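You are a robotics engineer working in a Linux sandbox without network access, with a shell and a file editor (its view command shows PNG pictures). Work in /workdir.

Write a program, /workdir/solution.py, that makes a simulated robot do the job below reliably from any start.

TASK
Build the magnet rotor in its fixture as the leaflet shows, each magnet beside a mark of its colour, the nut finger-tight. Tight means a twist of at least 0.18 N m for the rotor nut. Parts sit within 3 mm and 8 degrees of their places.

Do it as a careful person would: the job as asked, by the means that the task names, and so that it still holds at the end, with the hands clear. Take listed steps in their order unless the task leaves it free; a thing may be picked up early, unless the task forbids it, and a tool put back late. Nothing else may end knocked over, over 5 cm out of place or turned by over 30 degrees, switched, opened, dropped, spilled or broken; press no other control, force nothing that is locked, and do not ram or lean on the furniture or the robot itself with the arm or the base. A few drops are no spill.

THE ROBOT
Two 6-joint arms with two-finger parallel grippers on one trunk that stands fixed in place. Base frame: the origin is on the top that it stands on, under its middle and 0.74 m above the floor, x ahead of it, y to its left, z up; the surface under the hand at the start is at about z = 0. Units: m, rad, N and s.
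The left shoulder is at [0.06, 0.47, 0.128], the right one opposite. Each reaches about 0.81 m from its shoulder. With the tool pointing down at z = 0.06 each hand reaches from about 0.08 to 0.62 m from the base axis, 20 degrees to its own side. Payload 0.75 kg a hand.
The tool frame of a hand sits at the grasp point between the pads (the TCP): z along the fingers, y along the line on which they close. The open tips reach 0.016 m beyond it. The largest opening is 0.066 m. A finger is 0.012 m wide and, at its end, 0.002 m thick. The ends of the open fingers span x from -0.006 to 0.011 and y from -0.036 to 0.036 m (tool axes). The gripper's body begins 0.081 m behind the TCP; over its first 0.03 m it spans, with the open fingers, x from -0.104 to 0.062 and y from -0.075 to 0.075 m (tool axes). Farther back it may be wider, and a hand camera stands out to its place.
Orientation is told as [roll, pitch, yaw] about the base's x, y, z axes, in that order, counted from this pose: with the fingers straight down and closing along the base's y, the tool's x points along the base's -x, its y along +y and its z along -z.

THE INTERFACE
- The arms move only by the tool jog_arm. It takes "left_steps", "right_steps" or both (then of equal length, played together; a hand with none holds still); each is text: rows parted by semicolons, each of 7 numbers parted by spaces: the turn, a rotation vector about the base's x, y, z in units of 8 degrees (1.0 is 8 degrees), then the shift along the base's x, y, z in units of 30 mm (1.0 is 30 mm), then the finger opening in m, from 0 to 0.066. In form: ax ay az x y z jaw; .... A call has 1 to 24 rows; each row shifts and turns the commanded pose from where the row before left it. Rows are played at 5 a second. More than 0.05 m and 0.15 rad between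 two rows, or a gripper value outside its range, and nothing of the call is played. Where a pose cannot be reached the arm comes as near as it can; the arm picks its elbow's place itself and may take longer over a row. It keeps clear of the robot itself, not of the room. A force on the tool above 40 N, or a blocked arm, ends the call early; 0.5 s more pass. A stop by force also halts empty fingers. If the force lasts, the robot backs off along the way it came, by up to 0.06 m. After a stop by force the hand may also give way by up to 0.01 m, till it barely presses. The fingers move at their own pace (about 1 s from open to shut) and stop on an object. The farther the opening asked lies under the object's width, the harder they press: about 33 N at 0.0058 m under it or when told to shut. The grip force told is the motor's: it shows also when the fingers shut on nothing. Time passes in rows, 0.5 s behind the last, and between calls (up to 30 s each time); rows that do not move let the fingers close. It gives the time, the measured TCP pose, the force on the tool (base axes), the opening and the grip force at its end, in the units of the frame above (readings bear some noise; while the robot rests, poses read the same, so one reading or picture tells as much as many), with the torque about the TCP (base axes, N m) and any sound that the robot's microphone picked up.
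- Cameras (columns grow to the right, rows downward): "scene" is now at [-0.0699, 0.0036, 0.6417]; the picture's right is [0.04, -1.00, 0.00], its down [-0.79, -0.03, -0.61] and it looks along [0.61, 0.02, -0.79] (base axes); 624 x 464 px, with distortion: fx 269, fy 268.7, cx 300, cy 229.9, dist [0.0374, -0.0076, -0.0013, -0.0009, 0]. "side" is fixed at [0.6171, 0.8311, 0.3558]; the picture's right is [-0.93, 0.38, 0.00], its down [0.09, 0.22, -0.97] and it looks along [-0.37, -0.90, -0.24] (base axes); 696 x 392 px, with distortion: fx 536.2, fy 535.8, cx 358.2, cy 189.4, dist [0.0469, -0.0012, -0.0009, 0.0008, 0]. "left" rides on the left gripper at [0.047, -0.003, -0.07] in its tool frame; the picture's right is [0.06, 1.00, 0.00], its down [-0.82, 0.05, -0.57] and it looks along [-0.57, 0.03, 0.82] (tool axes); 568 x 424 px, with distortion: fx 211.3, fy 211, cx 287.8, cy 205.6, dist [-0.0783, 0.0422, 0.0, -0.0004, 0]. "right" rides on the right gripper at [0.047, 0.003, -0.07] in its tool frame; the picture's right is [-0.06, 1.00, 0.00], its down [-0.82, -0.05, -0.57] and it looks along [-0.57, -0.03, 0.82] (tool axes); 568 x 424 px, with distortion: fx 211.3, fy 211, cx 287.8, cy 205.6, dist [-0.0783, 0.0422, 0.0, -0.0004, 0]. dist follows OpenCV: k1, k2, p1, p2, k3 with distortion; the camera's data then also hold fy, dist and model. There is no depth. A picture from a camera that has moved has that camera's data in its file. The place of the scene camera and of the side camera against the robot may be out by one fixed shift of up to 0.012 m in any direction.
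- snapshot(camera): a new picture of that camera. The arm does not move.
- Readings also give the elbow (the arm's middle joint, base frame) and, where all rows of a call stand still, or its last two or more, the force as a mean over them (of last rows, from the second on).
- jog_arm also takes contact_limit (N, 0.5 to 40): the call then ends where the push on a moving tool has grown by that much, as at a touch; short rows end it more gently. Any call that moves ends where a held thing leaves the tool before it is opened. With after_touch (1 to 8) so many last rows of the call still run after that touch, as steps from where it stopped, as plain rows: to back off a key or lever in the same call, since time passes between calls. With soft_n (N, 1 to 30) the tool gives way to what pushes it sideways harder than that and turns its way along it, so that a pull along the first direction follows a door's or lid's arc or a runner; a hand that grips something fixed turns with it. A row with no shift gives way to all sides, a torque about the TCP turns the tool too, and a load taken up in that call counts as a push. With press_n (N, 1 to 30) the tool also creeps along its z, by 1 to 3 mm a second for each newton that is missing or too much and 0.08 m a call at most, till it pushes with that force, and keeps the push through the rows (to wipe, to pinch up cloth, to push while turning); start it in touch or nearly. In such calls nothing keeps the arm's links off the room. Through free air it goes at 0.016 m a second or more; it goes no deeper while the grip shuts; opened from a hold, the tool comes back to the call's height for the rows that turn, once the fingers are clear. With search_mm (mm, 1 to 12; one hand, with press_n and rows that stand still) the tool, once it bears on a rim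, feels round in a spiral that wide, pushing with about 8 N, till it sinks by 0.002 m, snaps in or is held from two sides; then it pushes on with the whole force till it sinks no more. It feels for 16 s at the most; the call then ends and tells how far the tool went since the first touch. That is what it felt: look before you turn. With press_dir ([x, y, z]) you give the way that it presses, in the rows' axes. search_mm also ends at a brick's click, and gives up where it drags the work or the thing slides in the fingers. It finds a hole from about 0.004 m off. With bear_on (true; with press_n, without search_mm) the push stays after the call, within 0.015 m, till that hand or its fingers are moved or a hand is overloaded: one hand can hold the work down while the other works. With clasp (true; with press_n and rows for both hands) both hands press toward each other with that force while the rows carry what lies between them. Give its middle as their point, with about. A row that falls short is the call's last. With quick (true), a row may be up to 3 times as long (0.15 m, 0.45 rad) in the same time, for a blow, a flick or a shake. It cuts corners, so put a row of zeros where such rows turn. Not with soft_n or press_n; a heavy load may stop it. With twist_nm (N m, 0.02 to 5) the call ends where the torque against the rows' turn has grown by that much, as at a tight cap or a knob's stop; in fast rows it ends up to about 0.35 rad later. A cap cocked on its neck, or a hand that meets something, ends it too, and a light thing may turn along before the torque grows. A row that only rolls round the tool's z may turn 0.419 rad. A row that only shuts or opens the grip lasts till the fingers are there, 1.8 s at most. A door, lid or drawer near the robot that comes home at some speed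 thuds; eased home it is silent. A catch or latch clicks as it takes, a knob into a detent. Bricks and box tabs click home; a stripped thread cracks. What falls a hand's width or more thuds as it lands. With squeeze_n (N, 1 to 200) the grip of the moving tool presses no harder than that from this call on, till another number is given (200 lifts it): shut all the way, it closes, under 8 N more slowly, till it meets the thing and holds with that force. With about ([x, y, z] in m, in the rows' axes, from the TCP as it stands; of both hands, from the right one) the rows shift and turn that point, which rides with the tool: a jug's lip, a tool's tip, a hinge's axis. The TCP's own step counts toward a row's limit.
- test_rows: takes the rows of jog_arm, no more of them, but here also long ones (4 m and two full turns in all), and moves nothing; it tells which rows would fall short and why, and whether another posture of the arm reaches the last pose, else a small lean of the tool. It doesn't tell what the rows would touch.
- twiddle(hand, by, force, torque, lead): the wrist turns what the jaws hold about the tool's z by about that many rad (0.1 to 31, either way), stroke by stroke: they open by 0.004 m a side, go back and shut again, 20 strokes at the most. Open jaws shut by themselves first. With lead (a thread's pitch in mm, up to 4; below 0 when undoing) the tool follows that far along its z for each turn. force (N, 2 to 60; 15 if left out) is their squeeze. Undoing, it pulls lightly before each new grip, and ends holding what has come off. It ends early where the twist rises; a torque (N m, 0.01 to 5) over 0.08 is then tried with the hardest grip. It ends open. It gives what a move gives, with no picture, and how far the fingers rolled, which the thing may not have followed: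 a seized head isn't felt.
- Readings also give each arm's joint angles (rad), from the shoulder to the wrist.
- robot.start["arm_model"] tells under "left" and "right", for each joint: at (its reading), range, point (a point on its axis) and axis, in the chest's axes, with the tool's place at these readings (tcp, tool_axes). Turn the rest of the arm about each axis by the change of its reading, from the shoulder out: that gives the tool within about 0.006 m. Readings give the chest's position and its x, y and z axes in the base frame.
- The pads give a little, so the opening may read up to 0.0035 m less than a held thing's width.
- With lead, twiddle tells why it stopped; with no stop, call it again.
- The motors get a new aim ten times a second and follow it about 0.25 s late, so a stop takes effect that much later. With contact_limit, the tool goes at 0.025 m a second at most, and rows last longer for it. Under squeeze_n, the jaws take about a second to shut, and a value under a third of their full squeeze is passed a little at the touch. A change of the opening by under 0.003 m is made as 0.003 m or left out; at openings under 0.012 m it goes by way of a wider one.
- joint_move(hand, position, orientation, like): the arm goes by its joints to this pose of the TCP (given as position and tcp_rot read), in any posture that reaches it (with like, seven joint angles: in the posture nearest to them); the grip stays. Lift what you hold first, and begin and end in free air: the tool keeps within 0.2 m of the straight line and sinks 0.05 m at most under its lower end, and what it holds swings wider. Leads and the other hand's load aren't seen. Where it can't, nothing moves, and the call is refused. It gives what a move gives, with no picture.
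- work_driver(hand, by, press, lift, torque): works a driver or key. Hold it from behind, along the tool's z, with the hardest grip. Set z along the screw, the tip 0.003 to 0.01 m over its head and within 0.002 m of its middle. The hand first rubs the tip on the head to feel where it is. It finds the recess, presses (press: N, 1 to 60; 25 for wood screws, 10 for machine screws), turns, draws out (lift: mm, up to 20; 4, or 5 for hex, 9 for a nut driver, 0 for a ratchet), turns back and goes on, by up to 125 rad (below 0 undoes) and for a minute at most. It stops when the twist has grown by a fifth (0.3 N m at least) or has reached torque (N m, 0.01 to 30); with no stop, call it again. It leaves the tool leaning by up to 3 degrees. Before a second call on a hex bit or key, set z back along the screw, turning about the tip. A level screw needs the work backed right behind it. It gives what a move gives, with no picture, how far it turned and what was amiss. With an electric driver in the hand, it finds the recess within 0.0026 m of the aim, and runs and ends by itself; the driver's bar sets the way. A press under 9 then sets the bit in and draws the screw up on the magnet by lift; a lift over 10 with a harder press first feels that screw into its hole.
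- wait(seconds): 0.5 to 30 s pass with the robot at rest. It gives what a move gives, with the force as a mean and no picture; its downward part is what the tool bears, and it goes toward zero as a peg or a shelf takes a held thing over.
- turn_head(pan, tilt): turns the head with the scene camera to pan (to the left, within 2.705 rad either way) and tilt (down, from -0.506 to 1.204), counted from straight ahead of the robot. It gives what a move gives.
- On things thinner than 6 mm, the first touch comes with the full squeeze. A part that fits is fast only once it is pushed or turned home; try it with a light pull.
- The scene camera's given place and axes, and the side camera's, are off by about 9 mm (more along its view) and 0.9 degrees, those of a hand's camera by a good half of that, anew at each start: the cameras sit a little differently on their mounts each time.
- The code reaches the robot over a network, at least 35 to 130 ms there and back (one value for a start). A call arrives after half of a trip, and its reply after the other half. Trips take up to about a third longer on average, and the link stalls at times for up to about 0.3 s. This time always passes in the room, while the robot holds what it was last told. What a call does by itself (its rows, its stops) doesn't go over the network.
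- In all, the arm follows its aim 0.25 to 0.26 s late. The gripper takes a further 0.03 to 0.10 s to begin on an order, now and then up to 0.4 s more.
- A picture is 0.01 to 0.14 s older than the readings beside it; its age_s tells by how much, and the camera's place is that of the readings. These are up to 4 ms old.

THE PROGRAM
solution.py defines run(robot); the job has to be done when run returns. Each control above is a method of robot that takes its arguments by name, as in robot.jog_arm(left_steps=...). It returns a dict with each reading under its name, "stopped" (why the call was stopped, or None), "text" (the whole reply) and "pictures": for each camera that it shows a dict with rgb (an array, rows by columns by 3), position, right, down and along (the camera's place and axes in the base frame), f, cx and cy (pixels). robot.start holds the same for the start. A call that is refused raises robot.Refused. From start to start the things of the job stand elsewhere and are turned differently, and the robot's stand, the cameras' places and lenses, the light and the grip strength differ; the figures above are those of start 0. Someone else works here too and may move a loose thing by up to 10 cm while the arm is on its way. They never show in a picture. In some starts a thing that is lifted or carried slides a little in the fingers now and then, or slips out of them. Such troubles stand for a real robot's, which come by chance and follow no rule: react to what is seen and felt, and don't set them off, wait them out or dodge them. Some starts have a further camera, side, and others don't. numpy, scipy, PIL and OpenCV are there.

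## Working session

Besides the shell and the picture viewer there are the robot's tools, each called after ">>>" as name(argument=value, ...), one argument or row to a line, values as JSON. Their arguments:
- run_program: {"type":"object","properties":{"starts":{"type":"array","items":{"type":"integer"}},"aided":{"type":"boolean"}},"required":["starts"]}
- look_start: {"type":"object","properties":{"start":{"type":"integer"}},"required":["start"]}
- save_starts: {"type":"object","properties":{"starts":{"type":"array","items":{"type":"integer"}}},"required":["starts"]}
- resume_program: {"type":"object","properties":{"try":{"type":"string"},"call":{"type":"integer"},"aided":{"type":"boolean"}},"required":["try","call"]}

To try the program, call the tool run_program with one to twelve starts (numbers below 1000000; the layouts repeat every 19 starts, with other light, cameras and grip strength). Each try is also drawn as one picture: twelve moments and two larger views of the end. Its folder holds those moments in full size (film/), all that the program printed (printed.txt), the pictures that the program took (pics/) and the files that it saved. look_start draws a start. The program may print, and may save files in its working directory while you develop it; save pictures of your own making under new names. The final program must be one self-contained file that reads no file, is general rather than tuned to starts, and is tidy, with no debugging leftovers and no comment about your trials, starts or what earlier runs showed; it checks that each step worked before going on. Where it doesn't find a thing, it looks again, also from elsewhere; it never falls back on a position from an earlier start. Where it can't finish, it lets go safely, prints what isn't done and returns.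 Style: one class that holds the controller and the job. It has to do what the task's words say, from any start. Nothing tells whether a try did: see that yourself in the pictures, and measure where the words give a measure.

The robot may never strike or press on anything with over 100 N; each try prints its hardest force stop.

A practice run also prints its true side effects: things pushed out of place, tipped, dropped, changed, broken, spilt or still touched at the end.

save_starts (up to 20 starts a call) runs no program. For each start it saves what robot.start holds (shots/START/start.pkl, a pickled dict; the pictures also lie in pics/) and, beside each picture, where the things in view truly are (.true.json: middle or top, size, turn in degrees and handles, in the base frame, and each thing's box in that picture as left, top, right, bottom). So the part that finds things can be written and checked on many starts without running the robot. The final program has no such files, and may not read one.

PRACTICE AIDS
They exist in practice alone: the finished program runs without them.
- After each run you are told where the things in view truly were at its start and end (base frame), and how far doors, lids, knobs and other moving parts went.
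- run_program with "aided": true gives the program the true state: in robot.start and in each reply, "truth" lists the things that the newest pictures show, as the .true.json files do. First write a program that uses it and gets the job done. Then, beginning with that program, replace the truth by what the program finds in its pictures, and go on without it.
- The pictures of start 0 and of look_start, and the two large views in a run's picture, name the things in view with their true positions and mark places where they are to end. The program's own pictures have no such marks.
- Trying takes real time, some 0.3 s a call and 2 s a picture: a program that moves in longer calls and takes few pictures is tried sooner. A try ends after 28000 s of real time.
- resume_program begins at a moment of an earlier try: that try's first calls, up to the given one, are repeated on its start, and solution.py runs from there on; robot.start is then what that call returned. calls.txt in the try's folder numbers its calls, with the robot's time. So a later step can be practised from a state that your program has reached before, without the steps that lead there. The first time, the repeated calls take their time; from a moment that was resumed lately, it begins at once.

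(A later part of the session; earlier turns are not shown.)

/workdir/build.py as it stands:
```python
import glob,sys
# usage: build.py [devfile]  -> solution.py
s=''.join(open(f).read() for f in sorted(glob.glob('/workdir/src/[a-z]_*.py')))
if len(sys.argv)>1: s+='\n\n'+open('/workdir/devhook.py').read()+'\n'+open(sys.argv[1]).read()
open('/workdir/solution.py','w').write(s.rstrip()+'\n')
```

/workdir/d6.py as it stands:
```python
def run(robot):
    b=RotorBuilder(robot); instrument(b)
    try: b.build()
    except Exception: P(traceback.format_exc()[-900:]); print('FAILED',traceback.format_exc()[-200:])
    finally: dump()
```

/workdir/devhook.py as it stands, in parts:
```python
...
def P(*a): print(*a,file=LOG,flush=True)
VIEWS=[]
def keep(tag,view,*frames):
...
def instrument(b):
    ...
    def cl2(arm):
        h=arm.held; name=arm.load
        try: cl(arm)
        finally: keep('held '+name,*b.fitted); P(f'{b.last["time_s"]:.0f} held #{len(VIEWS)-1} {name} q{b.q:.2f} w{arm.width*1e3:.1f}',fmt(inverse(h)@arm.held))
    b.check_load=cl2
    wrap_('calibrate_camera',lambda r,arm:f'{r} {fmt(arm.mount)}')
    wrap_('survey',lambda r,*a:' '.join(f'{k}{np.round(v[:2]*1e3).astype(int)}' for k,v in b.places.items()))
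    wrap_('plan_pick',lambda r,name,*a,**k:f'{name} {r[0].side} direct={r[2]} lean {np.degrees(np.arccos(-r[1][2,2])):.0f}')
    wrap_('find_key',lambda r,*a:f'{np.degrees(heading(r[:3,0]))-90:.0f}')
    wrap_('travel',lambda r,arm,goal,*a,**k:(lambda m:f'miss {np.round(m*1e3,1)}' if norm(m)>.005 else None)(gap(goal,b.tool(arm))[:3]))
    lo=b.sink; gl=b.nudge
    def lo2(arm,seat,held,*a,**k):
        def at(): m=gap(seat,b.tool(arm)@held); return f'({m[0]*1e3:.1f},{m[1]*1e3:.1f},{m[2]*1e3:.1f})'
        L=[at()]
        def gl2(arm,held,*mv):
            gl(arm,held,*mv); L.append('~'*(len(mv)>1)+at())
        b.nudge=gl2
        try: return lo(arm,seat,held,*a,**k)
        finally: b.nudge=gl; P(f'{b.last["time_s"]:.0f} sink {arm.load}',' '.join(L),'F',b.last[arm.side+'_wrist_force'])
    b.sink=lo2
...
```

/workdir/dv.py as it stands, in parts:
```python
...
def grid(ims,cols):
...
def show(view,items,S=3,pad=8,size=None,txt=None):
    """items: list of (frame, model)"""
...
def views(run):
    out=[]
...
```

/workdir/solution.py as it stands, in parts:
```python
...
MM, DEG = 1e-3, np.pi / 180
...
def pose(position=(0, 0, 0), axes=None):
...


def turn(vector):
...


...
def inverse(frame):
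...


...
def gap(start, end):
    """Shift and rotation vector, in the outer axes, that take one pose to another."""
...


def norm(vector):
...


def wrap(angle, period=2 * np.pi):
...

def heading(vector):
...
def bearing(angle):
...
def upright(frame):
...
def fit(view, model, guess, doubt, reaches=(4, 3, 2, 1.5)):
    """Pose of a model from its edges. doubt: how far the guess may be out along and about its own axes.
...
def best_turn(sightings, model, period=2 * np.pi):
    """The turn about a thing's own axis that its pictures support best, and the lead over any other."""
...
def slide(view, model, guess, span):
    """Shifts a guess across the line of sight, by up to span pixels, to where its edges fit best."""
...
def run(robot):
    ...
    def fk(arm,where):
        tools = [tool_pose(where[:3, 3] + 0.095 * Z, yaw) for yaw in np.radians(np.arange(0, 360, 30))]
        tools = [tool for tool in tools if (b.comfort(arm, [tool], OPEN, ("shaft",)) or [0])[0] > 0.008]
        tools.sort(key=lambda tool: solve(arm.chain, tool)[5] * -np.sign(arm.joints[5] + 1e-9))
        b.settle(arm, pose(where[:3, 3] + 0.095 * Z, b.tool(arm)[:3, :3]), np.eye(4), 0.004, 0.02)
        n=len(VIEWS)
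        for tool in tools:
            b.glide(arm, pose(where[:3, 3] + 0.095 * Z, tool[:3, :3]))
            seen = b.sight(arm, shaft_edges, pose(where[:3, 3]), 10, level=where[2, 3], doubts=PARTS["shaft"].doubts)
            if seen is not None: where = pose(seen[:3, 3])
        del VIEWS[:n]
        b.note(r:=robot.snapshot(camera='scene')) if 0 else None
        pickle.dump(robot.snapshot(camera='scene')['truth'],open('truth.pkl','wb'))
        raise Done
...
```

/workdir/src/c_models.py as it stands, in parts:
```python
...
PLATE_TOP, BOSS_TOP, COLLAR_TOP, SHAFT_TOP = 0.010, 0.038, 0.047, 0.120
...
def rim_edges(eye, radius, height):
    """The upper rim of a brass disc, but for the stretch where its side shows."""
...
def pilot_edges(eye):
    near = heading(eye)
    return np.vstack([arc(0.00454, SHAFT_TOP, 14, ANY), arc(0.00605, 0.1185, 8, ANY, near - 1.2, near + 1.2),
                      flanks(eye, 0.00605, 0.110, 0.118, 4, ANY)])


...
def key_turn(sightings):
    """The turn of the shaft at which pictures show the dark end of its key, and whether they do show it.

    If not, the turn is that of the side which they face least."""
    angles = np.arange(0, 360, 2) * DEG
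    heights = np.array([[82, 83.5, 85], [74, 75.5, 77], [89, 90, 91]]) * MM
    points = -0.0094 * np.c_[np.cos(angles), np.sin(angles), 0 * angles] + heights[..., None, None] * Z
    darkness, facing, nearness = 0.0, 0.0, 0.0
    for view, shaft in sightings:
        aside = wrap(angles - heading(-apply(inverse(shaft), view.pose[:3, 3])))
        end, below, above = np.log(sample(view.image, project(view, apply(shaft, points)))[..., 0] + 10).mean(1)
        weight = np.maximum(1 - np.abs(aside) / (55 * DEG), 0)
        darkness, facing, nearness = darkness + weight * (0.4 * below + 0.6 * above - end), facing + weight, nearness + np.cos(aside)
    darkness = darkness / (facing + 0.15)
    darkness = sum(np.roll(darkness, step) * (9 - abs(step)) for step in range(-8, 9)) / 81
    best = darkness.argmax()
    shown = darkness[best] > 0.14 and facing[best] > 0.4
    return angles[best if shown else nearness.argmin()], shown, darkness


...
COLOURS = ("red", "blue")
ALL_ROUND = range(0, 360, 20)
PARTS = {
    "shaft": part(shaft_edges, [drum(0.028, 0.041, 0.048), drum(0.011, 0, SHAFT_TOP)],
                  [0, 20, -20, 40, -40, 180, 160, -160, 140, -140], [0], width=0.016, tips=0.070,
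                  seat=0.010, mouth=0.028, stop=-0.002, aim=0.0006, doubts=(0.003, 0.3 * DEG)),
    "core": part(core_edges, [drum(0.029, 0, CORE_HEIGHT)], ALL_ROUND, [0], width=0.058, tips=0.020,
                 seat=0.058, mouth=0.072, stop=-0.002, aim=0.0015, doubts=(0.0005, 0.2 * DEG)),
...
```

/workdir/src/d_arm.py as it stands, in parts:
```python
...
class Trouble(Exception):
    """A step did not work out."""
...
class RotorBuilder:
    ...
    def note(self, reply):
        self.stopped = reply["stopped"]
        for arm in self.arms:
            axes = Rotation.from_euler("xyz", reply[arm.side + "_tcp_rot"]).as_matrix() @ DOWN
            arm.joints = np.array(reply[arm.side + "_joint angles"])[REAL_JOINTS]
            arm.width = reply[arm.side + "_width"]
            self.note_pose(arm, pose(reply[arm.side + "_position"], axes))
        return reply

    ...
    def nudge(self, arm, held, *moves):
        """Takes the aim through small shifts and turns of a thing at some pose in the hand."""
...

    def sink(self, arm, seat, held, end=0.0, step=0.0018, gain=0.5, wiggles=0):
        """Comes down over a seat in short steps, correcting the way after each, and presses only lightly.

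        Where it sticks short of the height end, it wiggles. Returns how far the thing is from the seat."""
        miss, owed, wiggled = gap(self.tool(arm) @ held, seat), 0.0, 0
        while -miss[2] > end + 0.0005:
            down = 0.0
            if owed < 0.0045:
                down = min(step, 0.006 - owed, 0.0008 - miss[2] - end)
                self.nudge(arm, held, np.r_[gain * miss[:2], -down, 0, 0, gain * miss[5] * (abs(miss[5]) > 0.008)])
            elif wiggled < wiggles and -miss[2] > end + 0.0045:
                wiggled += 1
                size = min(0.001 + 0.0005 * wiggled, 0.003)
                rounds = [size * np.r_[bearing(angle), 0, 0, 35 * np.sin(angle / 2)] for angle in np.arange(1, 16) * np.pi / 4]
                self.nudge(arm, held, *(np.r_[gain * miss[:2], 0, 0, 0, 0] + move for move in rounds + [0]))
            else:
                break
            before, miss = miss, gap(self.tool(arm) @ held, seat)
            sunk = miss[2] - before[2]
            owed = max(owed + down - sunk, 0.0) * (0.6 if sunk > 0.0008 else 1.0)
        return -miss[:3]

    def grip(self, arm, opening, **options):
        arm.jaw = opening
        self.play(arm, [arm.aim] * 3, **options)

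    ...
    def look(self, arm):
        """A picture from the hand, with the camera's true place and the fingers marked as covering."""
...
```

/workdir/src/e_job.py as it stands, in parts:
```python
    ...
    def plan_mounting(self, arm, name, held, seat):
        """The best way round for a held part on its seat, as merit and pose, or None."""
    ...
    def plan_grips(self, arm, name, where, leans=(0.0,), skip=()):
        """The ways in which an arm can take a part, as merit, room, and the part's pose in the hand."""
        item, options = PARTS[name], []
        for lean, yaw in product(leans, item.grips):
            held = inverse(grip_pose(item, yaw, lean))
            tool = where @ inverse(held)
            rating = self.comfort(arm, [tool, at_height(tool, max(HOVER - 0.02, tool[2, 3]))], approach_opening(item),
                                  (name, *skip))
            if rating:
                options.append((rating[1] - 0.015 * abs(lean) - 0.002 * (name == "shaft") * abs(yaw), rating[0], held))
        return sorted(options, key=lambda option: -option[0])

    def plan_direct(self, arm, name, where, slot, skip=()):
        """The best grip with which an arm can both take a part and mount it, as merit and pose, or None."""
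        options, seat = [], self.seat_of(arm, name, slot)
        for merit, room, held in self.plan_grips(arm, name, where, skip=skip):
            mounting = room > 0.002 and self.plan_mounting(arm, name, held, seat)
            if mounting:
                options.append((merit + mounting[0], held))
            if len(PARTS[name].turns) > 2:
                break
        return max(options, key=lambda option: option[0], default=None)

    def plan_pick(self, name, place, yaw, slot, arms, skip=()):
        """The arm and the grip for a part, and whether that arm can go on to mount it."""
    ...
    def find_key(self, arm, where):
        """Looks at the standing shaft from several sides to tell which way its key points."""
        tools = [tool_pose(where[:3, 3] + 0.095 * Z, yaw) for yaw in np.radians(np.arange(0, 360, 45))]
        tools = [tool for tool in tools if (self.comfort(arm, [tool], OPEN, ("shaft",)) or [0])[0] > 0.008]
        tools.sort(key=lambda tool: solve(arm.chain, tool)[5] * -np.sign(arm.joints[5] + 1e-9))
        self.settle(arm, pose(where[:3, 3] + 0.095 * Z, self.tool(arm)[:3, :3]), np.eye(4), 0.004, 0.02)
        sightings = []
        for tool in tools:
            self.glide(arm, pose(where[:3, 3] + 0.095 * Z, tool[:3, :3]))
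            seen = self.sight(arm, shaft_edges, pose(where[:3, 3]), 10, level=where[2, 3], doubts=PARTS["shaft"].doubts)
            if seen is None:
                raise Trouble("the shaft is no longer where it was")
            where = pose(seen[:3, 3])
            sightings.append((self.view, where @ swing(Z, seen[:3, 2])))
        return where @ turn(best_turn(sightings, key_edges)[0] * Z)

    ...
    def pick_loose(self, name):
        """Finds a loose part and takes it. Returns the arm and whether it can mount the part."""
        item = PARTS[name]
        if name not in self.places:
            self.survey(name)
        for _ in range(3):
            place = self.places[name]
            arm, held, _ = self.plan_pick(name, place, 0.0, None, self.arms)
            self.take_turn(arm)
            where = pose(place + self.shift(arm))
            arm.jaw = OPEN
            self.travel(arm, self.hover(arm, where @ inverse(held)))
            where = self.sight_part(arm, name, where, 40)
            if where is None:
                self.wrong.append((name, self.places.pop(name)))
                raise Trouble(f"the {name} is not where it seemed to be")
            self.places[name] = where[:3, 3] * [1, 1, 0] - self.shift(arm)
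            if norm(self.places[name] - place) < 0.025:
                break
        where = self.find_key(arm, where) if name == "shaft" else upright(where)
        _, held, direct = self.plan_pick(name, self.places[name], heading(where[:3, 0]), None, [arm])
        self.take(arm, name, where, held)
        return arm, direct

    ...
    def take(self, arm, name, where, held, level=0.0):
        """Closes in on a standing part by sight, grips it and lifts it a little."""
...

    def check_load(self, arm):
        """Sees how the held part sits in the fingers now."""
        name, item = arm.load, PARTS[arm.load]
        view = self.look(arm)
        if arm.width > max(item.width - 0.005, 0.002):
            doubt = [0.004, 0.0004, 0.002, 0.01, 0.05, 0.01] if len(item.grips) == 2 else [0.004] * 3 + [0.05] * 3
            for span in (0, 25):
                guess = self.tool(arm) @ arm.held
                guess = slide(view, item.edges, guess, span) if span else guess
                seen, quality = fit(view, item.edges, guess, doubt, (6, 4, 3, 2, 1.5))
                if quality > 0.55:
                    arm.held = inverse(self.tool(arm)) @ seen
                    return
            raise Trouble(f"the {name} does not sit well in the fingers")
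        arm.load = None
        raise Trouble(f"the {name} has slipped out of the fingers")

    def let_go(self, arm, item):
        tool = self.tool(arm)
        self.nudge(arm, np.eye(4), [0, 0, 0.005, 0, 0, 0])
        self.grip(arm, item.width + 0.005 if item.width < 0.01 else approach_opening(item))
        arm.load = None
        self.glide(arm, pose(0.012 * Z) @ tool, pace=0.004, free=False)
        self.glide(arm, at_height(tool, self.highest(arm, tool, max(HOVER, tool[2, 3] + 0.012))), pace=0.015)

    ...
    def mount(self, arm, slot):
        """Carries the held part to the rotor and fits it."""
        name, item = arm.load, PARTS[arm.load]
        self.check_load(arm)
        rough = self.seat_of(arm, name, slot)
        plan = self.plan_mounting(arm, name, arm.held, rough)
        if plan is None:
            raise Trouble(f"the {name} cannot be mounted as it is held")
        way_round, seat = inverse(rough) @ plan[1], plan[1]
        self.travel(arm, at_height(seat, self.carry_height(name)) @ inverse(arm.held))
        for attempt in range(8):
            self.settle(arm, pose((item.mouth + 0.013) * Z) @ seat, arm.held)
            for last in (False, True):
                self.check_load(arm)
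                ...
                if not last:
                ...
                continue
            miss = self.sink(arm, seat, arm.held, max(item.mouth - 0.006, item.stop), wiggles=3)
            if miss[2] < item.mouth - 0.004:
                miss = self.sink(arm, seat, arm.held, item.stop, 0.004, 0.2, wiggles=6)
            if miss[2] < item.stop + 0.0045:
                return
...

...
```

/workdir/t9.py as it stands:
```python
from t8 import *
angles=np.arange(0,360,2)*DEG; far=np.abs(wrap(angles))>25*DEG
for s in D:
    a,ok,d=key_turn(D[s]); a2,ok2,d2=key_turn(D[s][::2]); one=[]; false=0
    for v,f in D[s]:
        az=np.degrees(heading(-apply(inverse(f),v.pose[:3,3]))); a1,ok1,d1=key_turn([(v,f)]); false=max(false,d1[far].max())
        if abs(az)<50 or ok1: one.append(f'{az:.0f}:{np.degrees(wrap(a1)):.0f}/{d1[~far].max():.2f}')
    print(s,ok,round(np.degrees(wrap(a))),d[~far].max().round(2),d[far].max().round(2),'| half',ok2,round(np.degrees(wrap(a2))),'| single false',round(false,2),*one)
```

```bash
cd /workdir && sed -i 's/points = -0.0094 \*/points = -0.0106 */; s/\[\[82, 83.5, 85\], \[74, 75.5, 77\], \[89, 90, 91\]\]/[[84.5, 86, 87.5], [76.5, 78, 79.5], [91.5, 92.5, 93.5]]/' src/c_models.py && python t9.py
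```

```text
0 True 2 0.31 0.05 | half True 0 | single false 0.09 -28:-8/0.28 2:2/0.33 33:12/0.24
1 True -4 0.42 0.12 | half True -6 | single false 0.26 41:-140/0.08 10:4/0.40 -20:-6/0.43 -49:130/0.43
2 True 4 0.37 0.09 | half True 2 | single false 0.23 34:10/0.27 4:2/0.38
3 True 0 0.37 0.07 | half True -2 | single false 0.17 29:6/0.37 -1:-2/0.38 -29:-8/0.22
4 True 2 0.24 0.05 | half True 2 | single false 0.12 37:10/0.26 7:6/0.18 -24:-6/0.27
5 True -4 0.24 0.06 | half True -2 | single false 0.17 -41:-10/0.25 -9:-6/0.24 20:10/0.16
6 True -2 0.2 0.05 | half True 2 | single false 0.19 -0:0/0.18 -32:-6/0.22 31:-148/0.14
8 True 0 0.36 0.08 | half True -2 | single false 0.12 27:4/0.33 -0:-2/0.41 -32:-12/0.21
9 True 0 0.32 0.05 | half True -2 | single false 0.12 21:8/0.24 -9:0/0.34 -39:-12/0.26
10 False -26 0.02 0.07 | half False -40 | single false 0.07
12 True 4 0.28 0.15 | half True 2 | single false 0.19 -35:-14/0.32 26:6/0.29
13 False -50 0.03 0.03 | half False -50 | single false 0.03
```

```bash
cd /workdir && sed -i 's/points = -0.0106 \*/points = -0.008 */; s/\[\[84.5, 86, 87.5\], \[76.5, 78, 79.5\], \[91.5, 92.5, 93.5\]\]/[[79.5, 81, 82.5], [71.5, 73, 74.5], [86.5, 87.5, 88.5]]/' src/c_models.py && python t9.py
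```

```text
0 True 2 0.34 0.04 | half True 4 | single false 0.08 -28:0/0.30 2:8/0.35 33:2/0.20
1 True 0 0.4 0.05 | half True -2 | single false 0.1 41:-140/0.06 10:2/0.41 -20:0/0.43 -49:130/0.22
2 True -2 0.37 0.05 | half True 0 | single false 0.04 34:-146/0.20 4:0/0.40
3 True -2 0.36 0.04 | half True -2 | single false 0.05 29:-2/0.34 -1:-2/0.41 -29:0/0.17
4 True 0 0.25 0.02 | half True -2 | single false 0.04 37:-144/0.22 7:8/0.18 -24:0/0.28
5 True -4 0.24 0.02 | half True -8 | single false 0.04 -41:138/0.17 -9:-8/0.28 20:8/0.19
6 True 2 0.21 0.02 | half True 2 | single false 0.02 -0:2/0.21 -32:148/0.22 31:-148/0.13
8 True -4 0.38 0.05 | half True -2 | single false 0.05 27:-152/0.33 -0:-2/0.43 -32:-6/0.19
9 True 0 0.29 0.03 | half True 4 | single false 0.04 21:6/0.22 -9:2/0.34 -39:-6/0.18
10 False -26 0.0 0.01 | half False -40 | single false 0.02
12 True -4 0.36 0.06 | half True -6 | single false 0.08 -35:-8/0.34 26:-2/0.30
13 False -50 0.0 0.01 | half False -50 | single false 0.01
```

```bash
cd /workdir && cat > t6.py <<'E'
from dv import *
V=views('017_start11')
cv2.imwrite('v/a.png',grid([show(V[i][1],[(V[i][2][0],shaft_edges)],pad=25,size=600,txt=str(i)) for i in (15,17,23,25)],4))
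E
python t6.py
```

```text
(no output)
```

View /workdir/v/a.png

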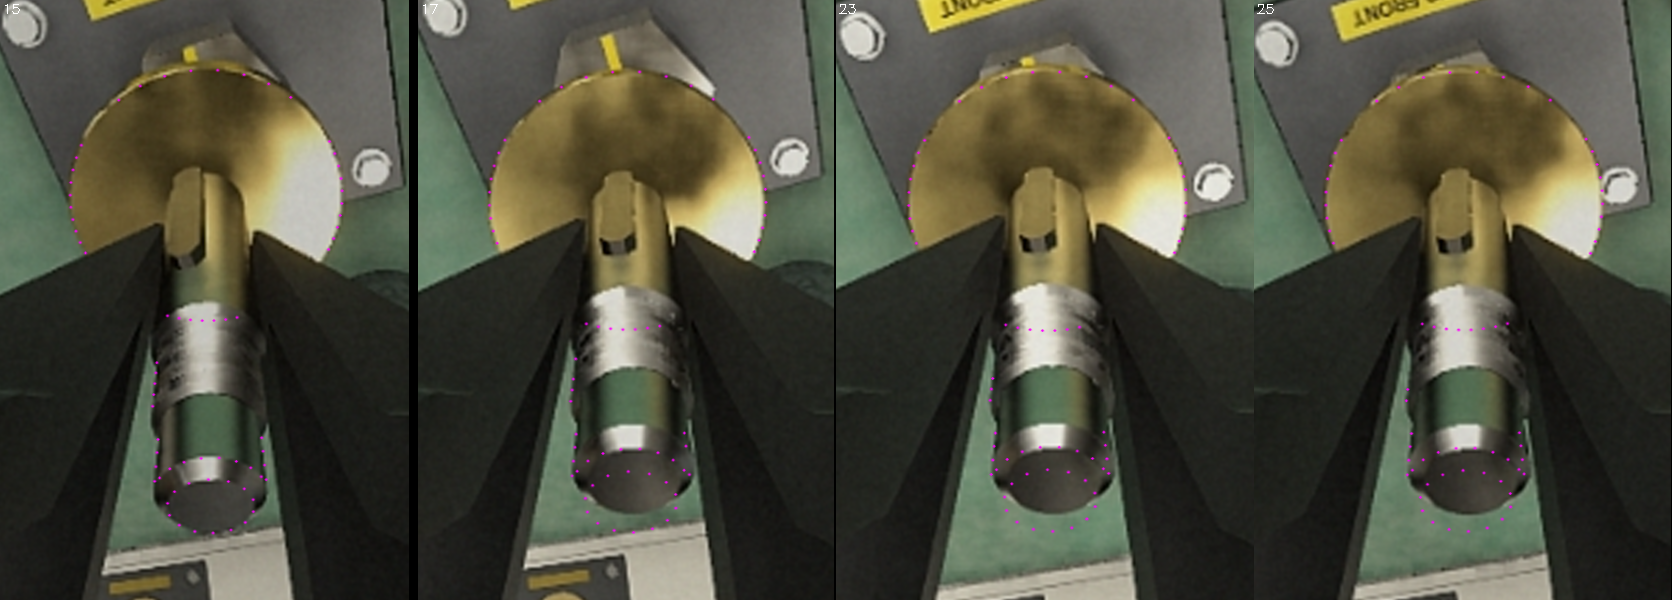

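```bash
cd /workdir && python - <<'E'
p='src/c_models.py'; s=open(p).read()
s=s.replace("    return angles[best if shown else nearness.argmin()], shown, darkness","    return angles[best if shown else nearness.argmin()], shown")
s=s.replace("shown = darkness[best] > 0.14 and facing[best] > 0.4","shown = darkness[best] > 0.13 and facing[best] > 0.35")
s=s.replace('''        darkness, facing, nearness = darkness + weight * (0.4 * below + 0.6 * above - end), facing + weight, nearness + np.cos(aside)
''','''        darkness += weight * (0.4 * below + 0.6 * above - end)
        facing += weight
        nearness += np.cos(aside)
''').replace("darkness, facing, nearness = 0.0, 0.0, 0.0","darkness, facing, nearness = np.zeros((3, len(angles)))")
s=s.replace('''    near = heading(eye)
    return np.vstack([rim_edges(eye, 0.028, COLLAR_TOP), pilot_edges(eye),
''','''    near, rim = heading(eye), rim_edges(eye, 0.028, COLLAR_TOP)
    return np.vstack([rim[rim[:, :3] @ bearing(near) > -0.026], pilot_edges(eye),
''')
s=s.replace('''                  [0, 20, -20, 40, -40, 180, 160, -160, 140, -140], [0], width=0.016, tips=0.070,
''','''                  ALL_ROUND, [0], width=0.016, tips=0.070,
''').replace("ALL_ROUND = range(0, 360, 20)","ALL_ROUND = range(-160, 181, 20)")
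open(p,'w').write(s)

p='src/d_arm.py'; s=open(p).read()
a=s.index('    def sink('); b=s.index('    def grip(')
s=s[:a]+'''    def sink(self, arm, seat, held, end=0.0, step=0.0018, gain=0.5, force=5.0, rolls=()):
        """Comes down over a seat in short steps, correcting the way after each, to the height end or until
        it presses with some force. There it tries rolls to and fro. Returns how far the thing is from the seat."""
        miss, owed, rolls = gap(self.tool(arm) @ held, seat), 0.0, list(rolls)
        free = max(arm.force[2], 2.0)
        while -miss[2] > end + 0.0005:
            down = min(step if owed < step else 0.0018, 0.0008 - miss[2] - end)
            if owed < 0.002 or (owed < 0.014 and arm.force[2] < free + force):
                self.nudge(arm, held, np.r_[gain * miss[:2], -down, 0, 0, gain * miss[5] * (abs(miss[5]) > 0.008)])
            elif rolls and -miss[2] > end + 0.0045:
                down, roll = 0.0, rolls.pop(0)
                self.nudge(arm, held, *([0, 0, 0, 0, 0, roll * np.sin(phase)] for phase in np.arange(1, 17) * np.pi / 8))
            else:
                break
            before, miss = miss, gap(self.tool(arm) @ held, seat)
            sunk = miss[2] - before[2]
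            owed = max(owed + down - sunk, 0.0) * (0.6 if sunk > 0.0008 else 1.0)
        return -miss[:3]

'''+s[b:]
s=s.replace('''            arm.width = reply[arm.side + "_width"]
''','''            arm.width, arm.force = reply[arm.side + "_width"], np.array(reply[arm.side + "_wrist_force"])
''')
open(p,'w').write(s)

p='src/e_job.py'; s=open(p).read()
s=s.replace('''        return where @ turn(best_turn(sightings, key_edges)[0] * Z)''','''        angle, shown = key_turn(sightings)
        return where @ turn(angle * Z), shown''')
s=s.replace('''"""Looks at the standing shaft from several sides to tell which way its key points."""''','''"""Looks at the standing shaft from several sides. Returns its pose and whether its key showed."""''')
s=s.replace("np.radians(np.arange(0, 360, 45))","np.radians(np.arange(0, 360, 30))")
s=s.replace('''        where = self.find_key(arm, where) if name == "shaft" else upright(where)
        _, held, direct = self.plan_pick(name, self.places[name], heading(where[:3, 0]), None, [arm])
        self.take(arm, name, where, held)
        return arm, direct''','''        where, sure = self.find_key(arm, where) if name == "shaft" else (upright(where), True)
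        _, held, direct = self.plan_pick(name, self.places[name], heading(where[:3, 0]), None, [arm])
        self.take(arm, name, where, held)
        return arm, direct and sure''')
s=s.replace('''                options.append((rating[1] - 0.015 * abs(lean) - 0.002 * (name == "shaft") * abs(yaw), rating[0], held))''',
'''                options.append((rating[1] - 0.015 * abs(lean) - 0.004 * (name == "shaft") * abs(yaw), rating[0], held))''')
s=s.replace('''            mounting = room > 0.002 and self.plan_mounting(arm, name, held, seat)
''','''            key_in_view = name != "shaft" or held[0, 0] < -0.7
            mounting = room > 0.002 and key_in_view and self.plan_mounting(arm, name, held, seat)
''')
a=s.index('    def check_load('); b=s.index('    def let_go(')
s=s[:a]+'''    def check_load(self, arm):
        """Sees how the held part sits in the fingers now."""
        name, item = arm.load, PARTS[arm.load]
        view, tool = self.look(arm), self.tool(arm)
        if arm.width < max(item.width - 0.005, 0.002):
            arm.load = None
            raise Trouble(f"the {name} has slipped out of the fingers")
        doubt = [0.004, 0.0004, 0.002, 0.01, 0.05, 0.01] if name in COLOURS else [0.004] * 3 + [0.05] * 3
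        seen, quality = fit(view, item.edges, tool @ arm.held, doubt, (5, 3, 2, 1.5))
        if quality < 0.8:
            for tilt in np.radians([0, 3, -3, 7, -7, 12, -12, 18, -18, 26, -26]):
                guess = tool @ pose(0.01 * Z) @ turn(tilt * Y) @ pose(-0.01 * Z) @ arm.held
                other, merit = fit(view, item.edges, slide(view, item.edges, guess, 25), doubt, (8, 5, 3, 2, 1.5))
                if merit > quality + 0.06:
                    seen, quality = other, merit
        if quality < 0.55:
            raise Trouble(f"the {name} does not sit well in the fingers")
        if name == "shaft":
            angle, shown = key_turn([(view, seen)])
            seen = seen @ turn(angle * Z * (shown and abs(wrap(angle)) > 9 * DEG))
        arm.held = inverse(tool) @ seen

'''+s[b:]
a=s.index('            miss = self.sink(arm, seat, arm.held, max(item.mouth - 0.006'); b=s.index('            if miss[2] < item.stop + 0.0045')
s=s[:a]+'''            rolls = np.radians([6, 12, 18] if len(item.turns) == 1 else [3])
            miss = self.sink(arm, seat, arm.held, max(item.mouth - 0.006, item.stop), rolls=rolls)
            if miss[2] < item.mouth - 0.004:
                miss = self.sink(arm, seat, arm.held, item.stop, 0.004, 0.2, 8.0, rolls)
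'''+s[b:]
open(p,'w').write(s)
s=open('devhook.py').read()
s=s.replace("f'{np.degrees(heading(r[:3,0]))-90:.0f}'","f'{np.degrees(heading(r[0][:3,0]))-90:.0f} {r[1]}'")
s=s.replace("return f'({m[0]*1e3:.1f},{m[1]*1e3:.1f},{m[2]*1e3:.1f})'","return f'({m[0]*1e3:.1f},{m[1]*1e3:.1f},{m[2]*1e3:.1f}|{arm.force[2]:.0f})'")
s=s.replace("'F',b.last[arm.side+'_wrist_force'])","f'F{norm(arm.force):.0f} e{arm.joints[2]:.2f}')")
s=s.replace("keep('held '+name,*b.fitted); P(f'{b.last[\"time_s\"]:.0f} held #{len(VIEWS)-1} {name} q{b.q:.2f}","keep('held '+name,b.fitted[0],b.tool(arm)@arm.held,b.tool(arm)); P(f'{b.last[\"time_s\"]:.0f} held #{len(VIEWS)-1} {name} q{fit0(b.fitted[0],PARTS[name].edges,b.tool(arm)@arm.held,[1e-4]*3+[1e-3]*3,(1.5,))[1]:.2f}")
open('devhook.py','w').write(s)
E
python build.py d6.py && python -c "import ast;ast.parse(open('solution.py').read())"
```

```text
(no output)
```

>>> run_program(
  starts=[11,13],
  aided=true,
)

```text
start 11: the program ran to its end; ended at 767 s after 622 calls; force stops 0; side effects: pm nut is still touched; picture: runs/019_start11/film.png
truly, at the start (base frame, m): collared shaft middle [0.436, 0.146, 0.06], turned -105.0 degrees; rotor core middle [0.376, -0.007, 0.02], turned 120.0 degrees; red magnet middle [0.199, -0.216, 0.026], turned -90.0 degrees; blue magnet middle [0.251, -0.216, 0.026], turned -90.0 degrees; red magnet middle [0.199, -0.26, 0.026], turned -90.0 degrees; blue magnet middle [0.251, -0.26, 0.026], turned -90.0 degrees; red magnet middle [0.199, -0.304, 0.026], turned -90.0 degrees; blue magnet middle [0.251, -0.304, 0.026], turned -90.0 degrees; balance ring middle [0.222, 0.046, 0.005], turned 9.0 degrees; rotor nut middle [0.418, -0.216, 0.006], turned 137.0 degrees; leaflet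 middle [0.598, -0.065, 0.133], turned -91.0 degrees
truly, at the end (base frame, m): collared shaft middle [0.26, -0.05, 0.07], turned -90.0 degrees; rotor core middle [0.26, -0.05, 0.078], turned -89.0 degrees; red magnet middle [0.27, -0.031, 0.078], turned -119.0 degrees; blue magnet middle [0.28, -0.049, 0.078], turned -179.0 degrees; red magnet middle [0.239, -0.05, 0.078], turned -179.0 degrees; blue magnet middle [0.249, -0.032, 0.078], turned -59.0 degrees; red magnet middle [0.271, -0.068, 0.078], turned -59.0 degrees; blue magnet middle [0.25, -0.068, 0.078], turned -120.0 degrees; balance ring middle [0.26, -0.05, 0.103], turned 9.0 degrees; rotor nut middle [0.26, -0.048, 0.151], turned 158.0 degrees; leaflet middle [0.598, -0.065, 0.133], turned -91.0 degrees
FAILED  cl(arm)
         ~~^^^^^
  File "solution.py", line 1176, in check_load
    raise Trouble(f"the {name} does not sit well in the fingers")
<run_path>.Trouble: the nut does not sit well in the fingers

start 13: the program ran to its end; ended at 890 s after 843 calls; force stops 0; side effects: pm nut is still touched; picture: runs/019_start13/film.png
truly, at the start (base frame, m): collared shaft middle [0.124, -0.077, 0.06], turned 140.0 degrees; rotor core middle [0.16, 0.09, 0.02], turned 34.0 degrees; red magnet middle [0.149, -0.166, 0.026], turned -90.0 degrees; blue magnet middle [0.201, -0.166, 0.026], turned -90.0 degrees; red magnet middle [0.149, -0.21, 0.026], turned -90.0 degrees; blue magnet middle [0.201, -0.21, 0.026], turned -90.0 degrees; red magnet middle [0.149, -0.254, 0.026], turned -90.0 degrees; blue magnet middle [0.201, -0.254, 0.026], turned -90.0 degrees; balance ring middle [0.251, 0.236, 0.005], turned -158.0 degrees; rotor nut middle [0.25, -0.12, 0.006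], turned 9.0 degrees; leaflet middle [0.5, -0.051, 0.133], turned -83.0 degrees
truly, at the end (base frame, m): collared shaft middle [0.21, 0.0, 0.07], turned -90.0 degrees; rotor core middle [0.21, 0.0, 0.078], turned -90.0 degrees; red magnet middle [0.221, 0.018, 0.078], turned -120.0 degrees; blue magnet middle [0.231, 0.0, 0.078], turned 0.0 degrees; red magnet middle [0.189, 0.0, 0.078], turned 0.0 degrees; blue magnet middle [0.087, 0.088, 0.003], turned 20.0 degrees; red magnet middle [0.221, -0.018, 0.078], turned -60.0 degrees; blue magnet middle [0.2, -0.019, 0.078], turned -120.0 degrees; balance ring middle [0.21, 0.0, 0.103], turned -132.0 degrees; rotor nut middle [0.208, 0.007, 0.15], turned 6.0 degrees; leaflet middle [0.5, -0.051, 0.133], turned -83.0 degrees
FAILED  cl(arm)
         ~~^^^^^
  File "solution.py", line 1176, in check_load
    raise Trouble(f"the {name} does not sit well in the fingers")
<run_path>.Trouble: the nut does not sit well in the fingers
```

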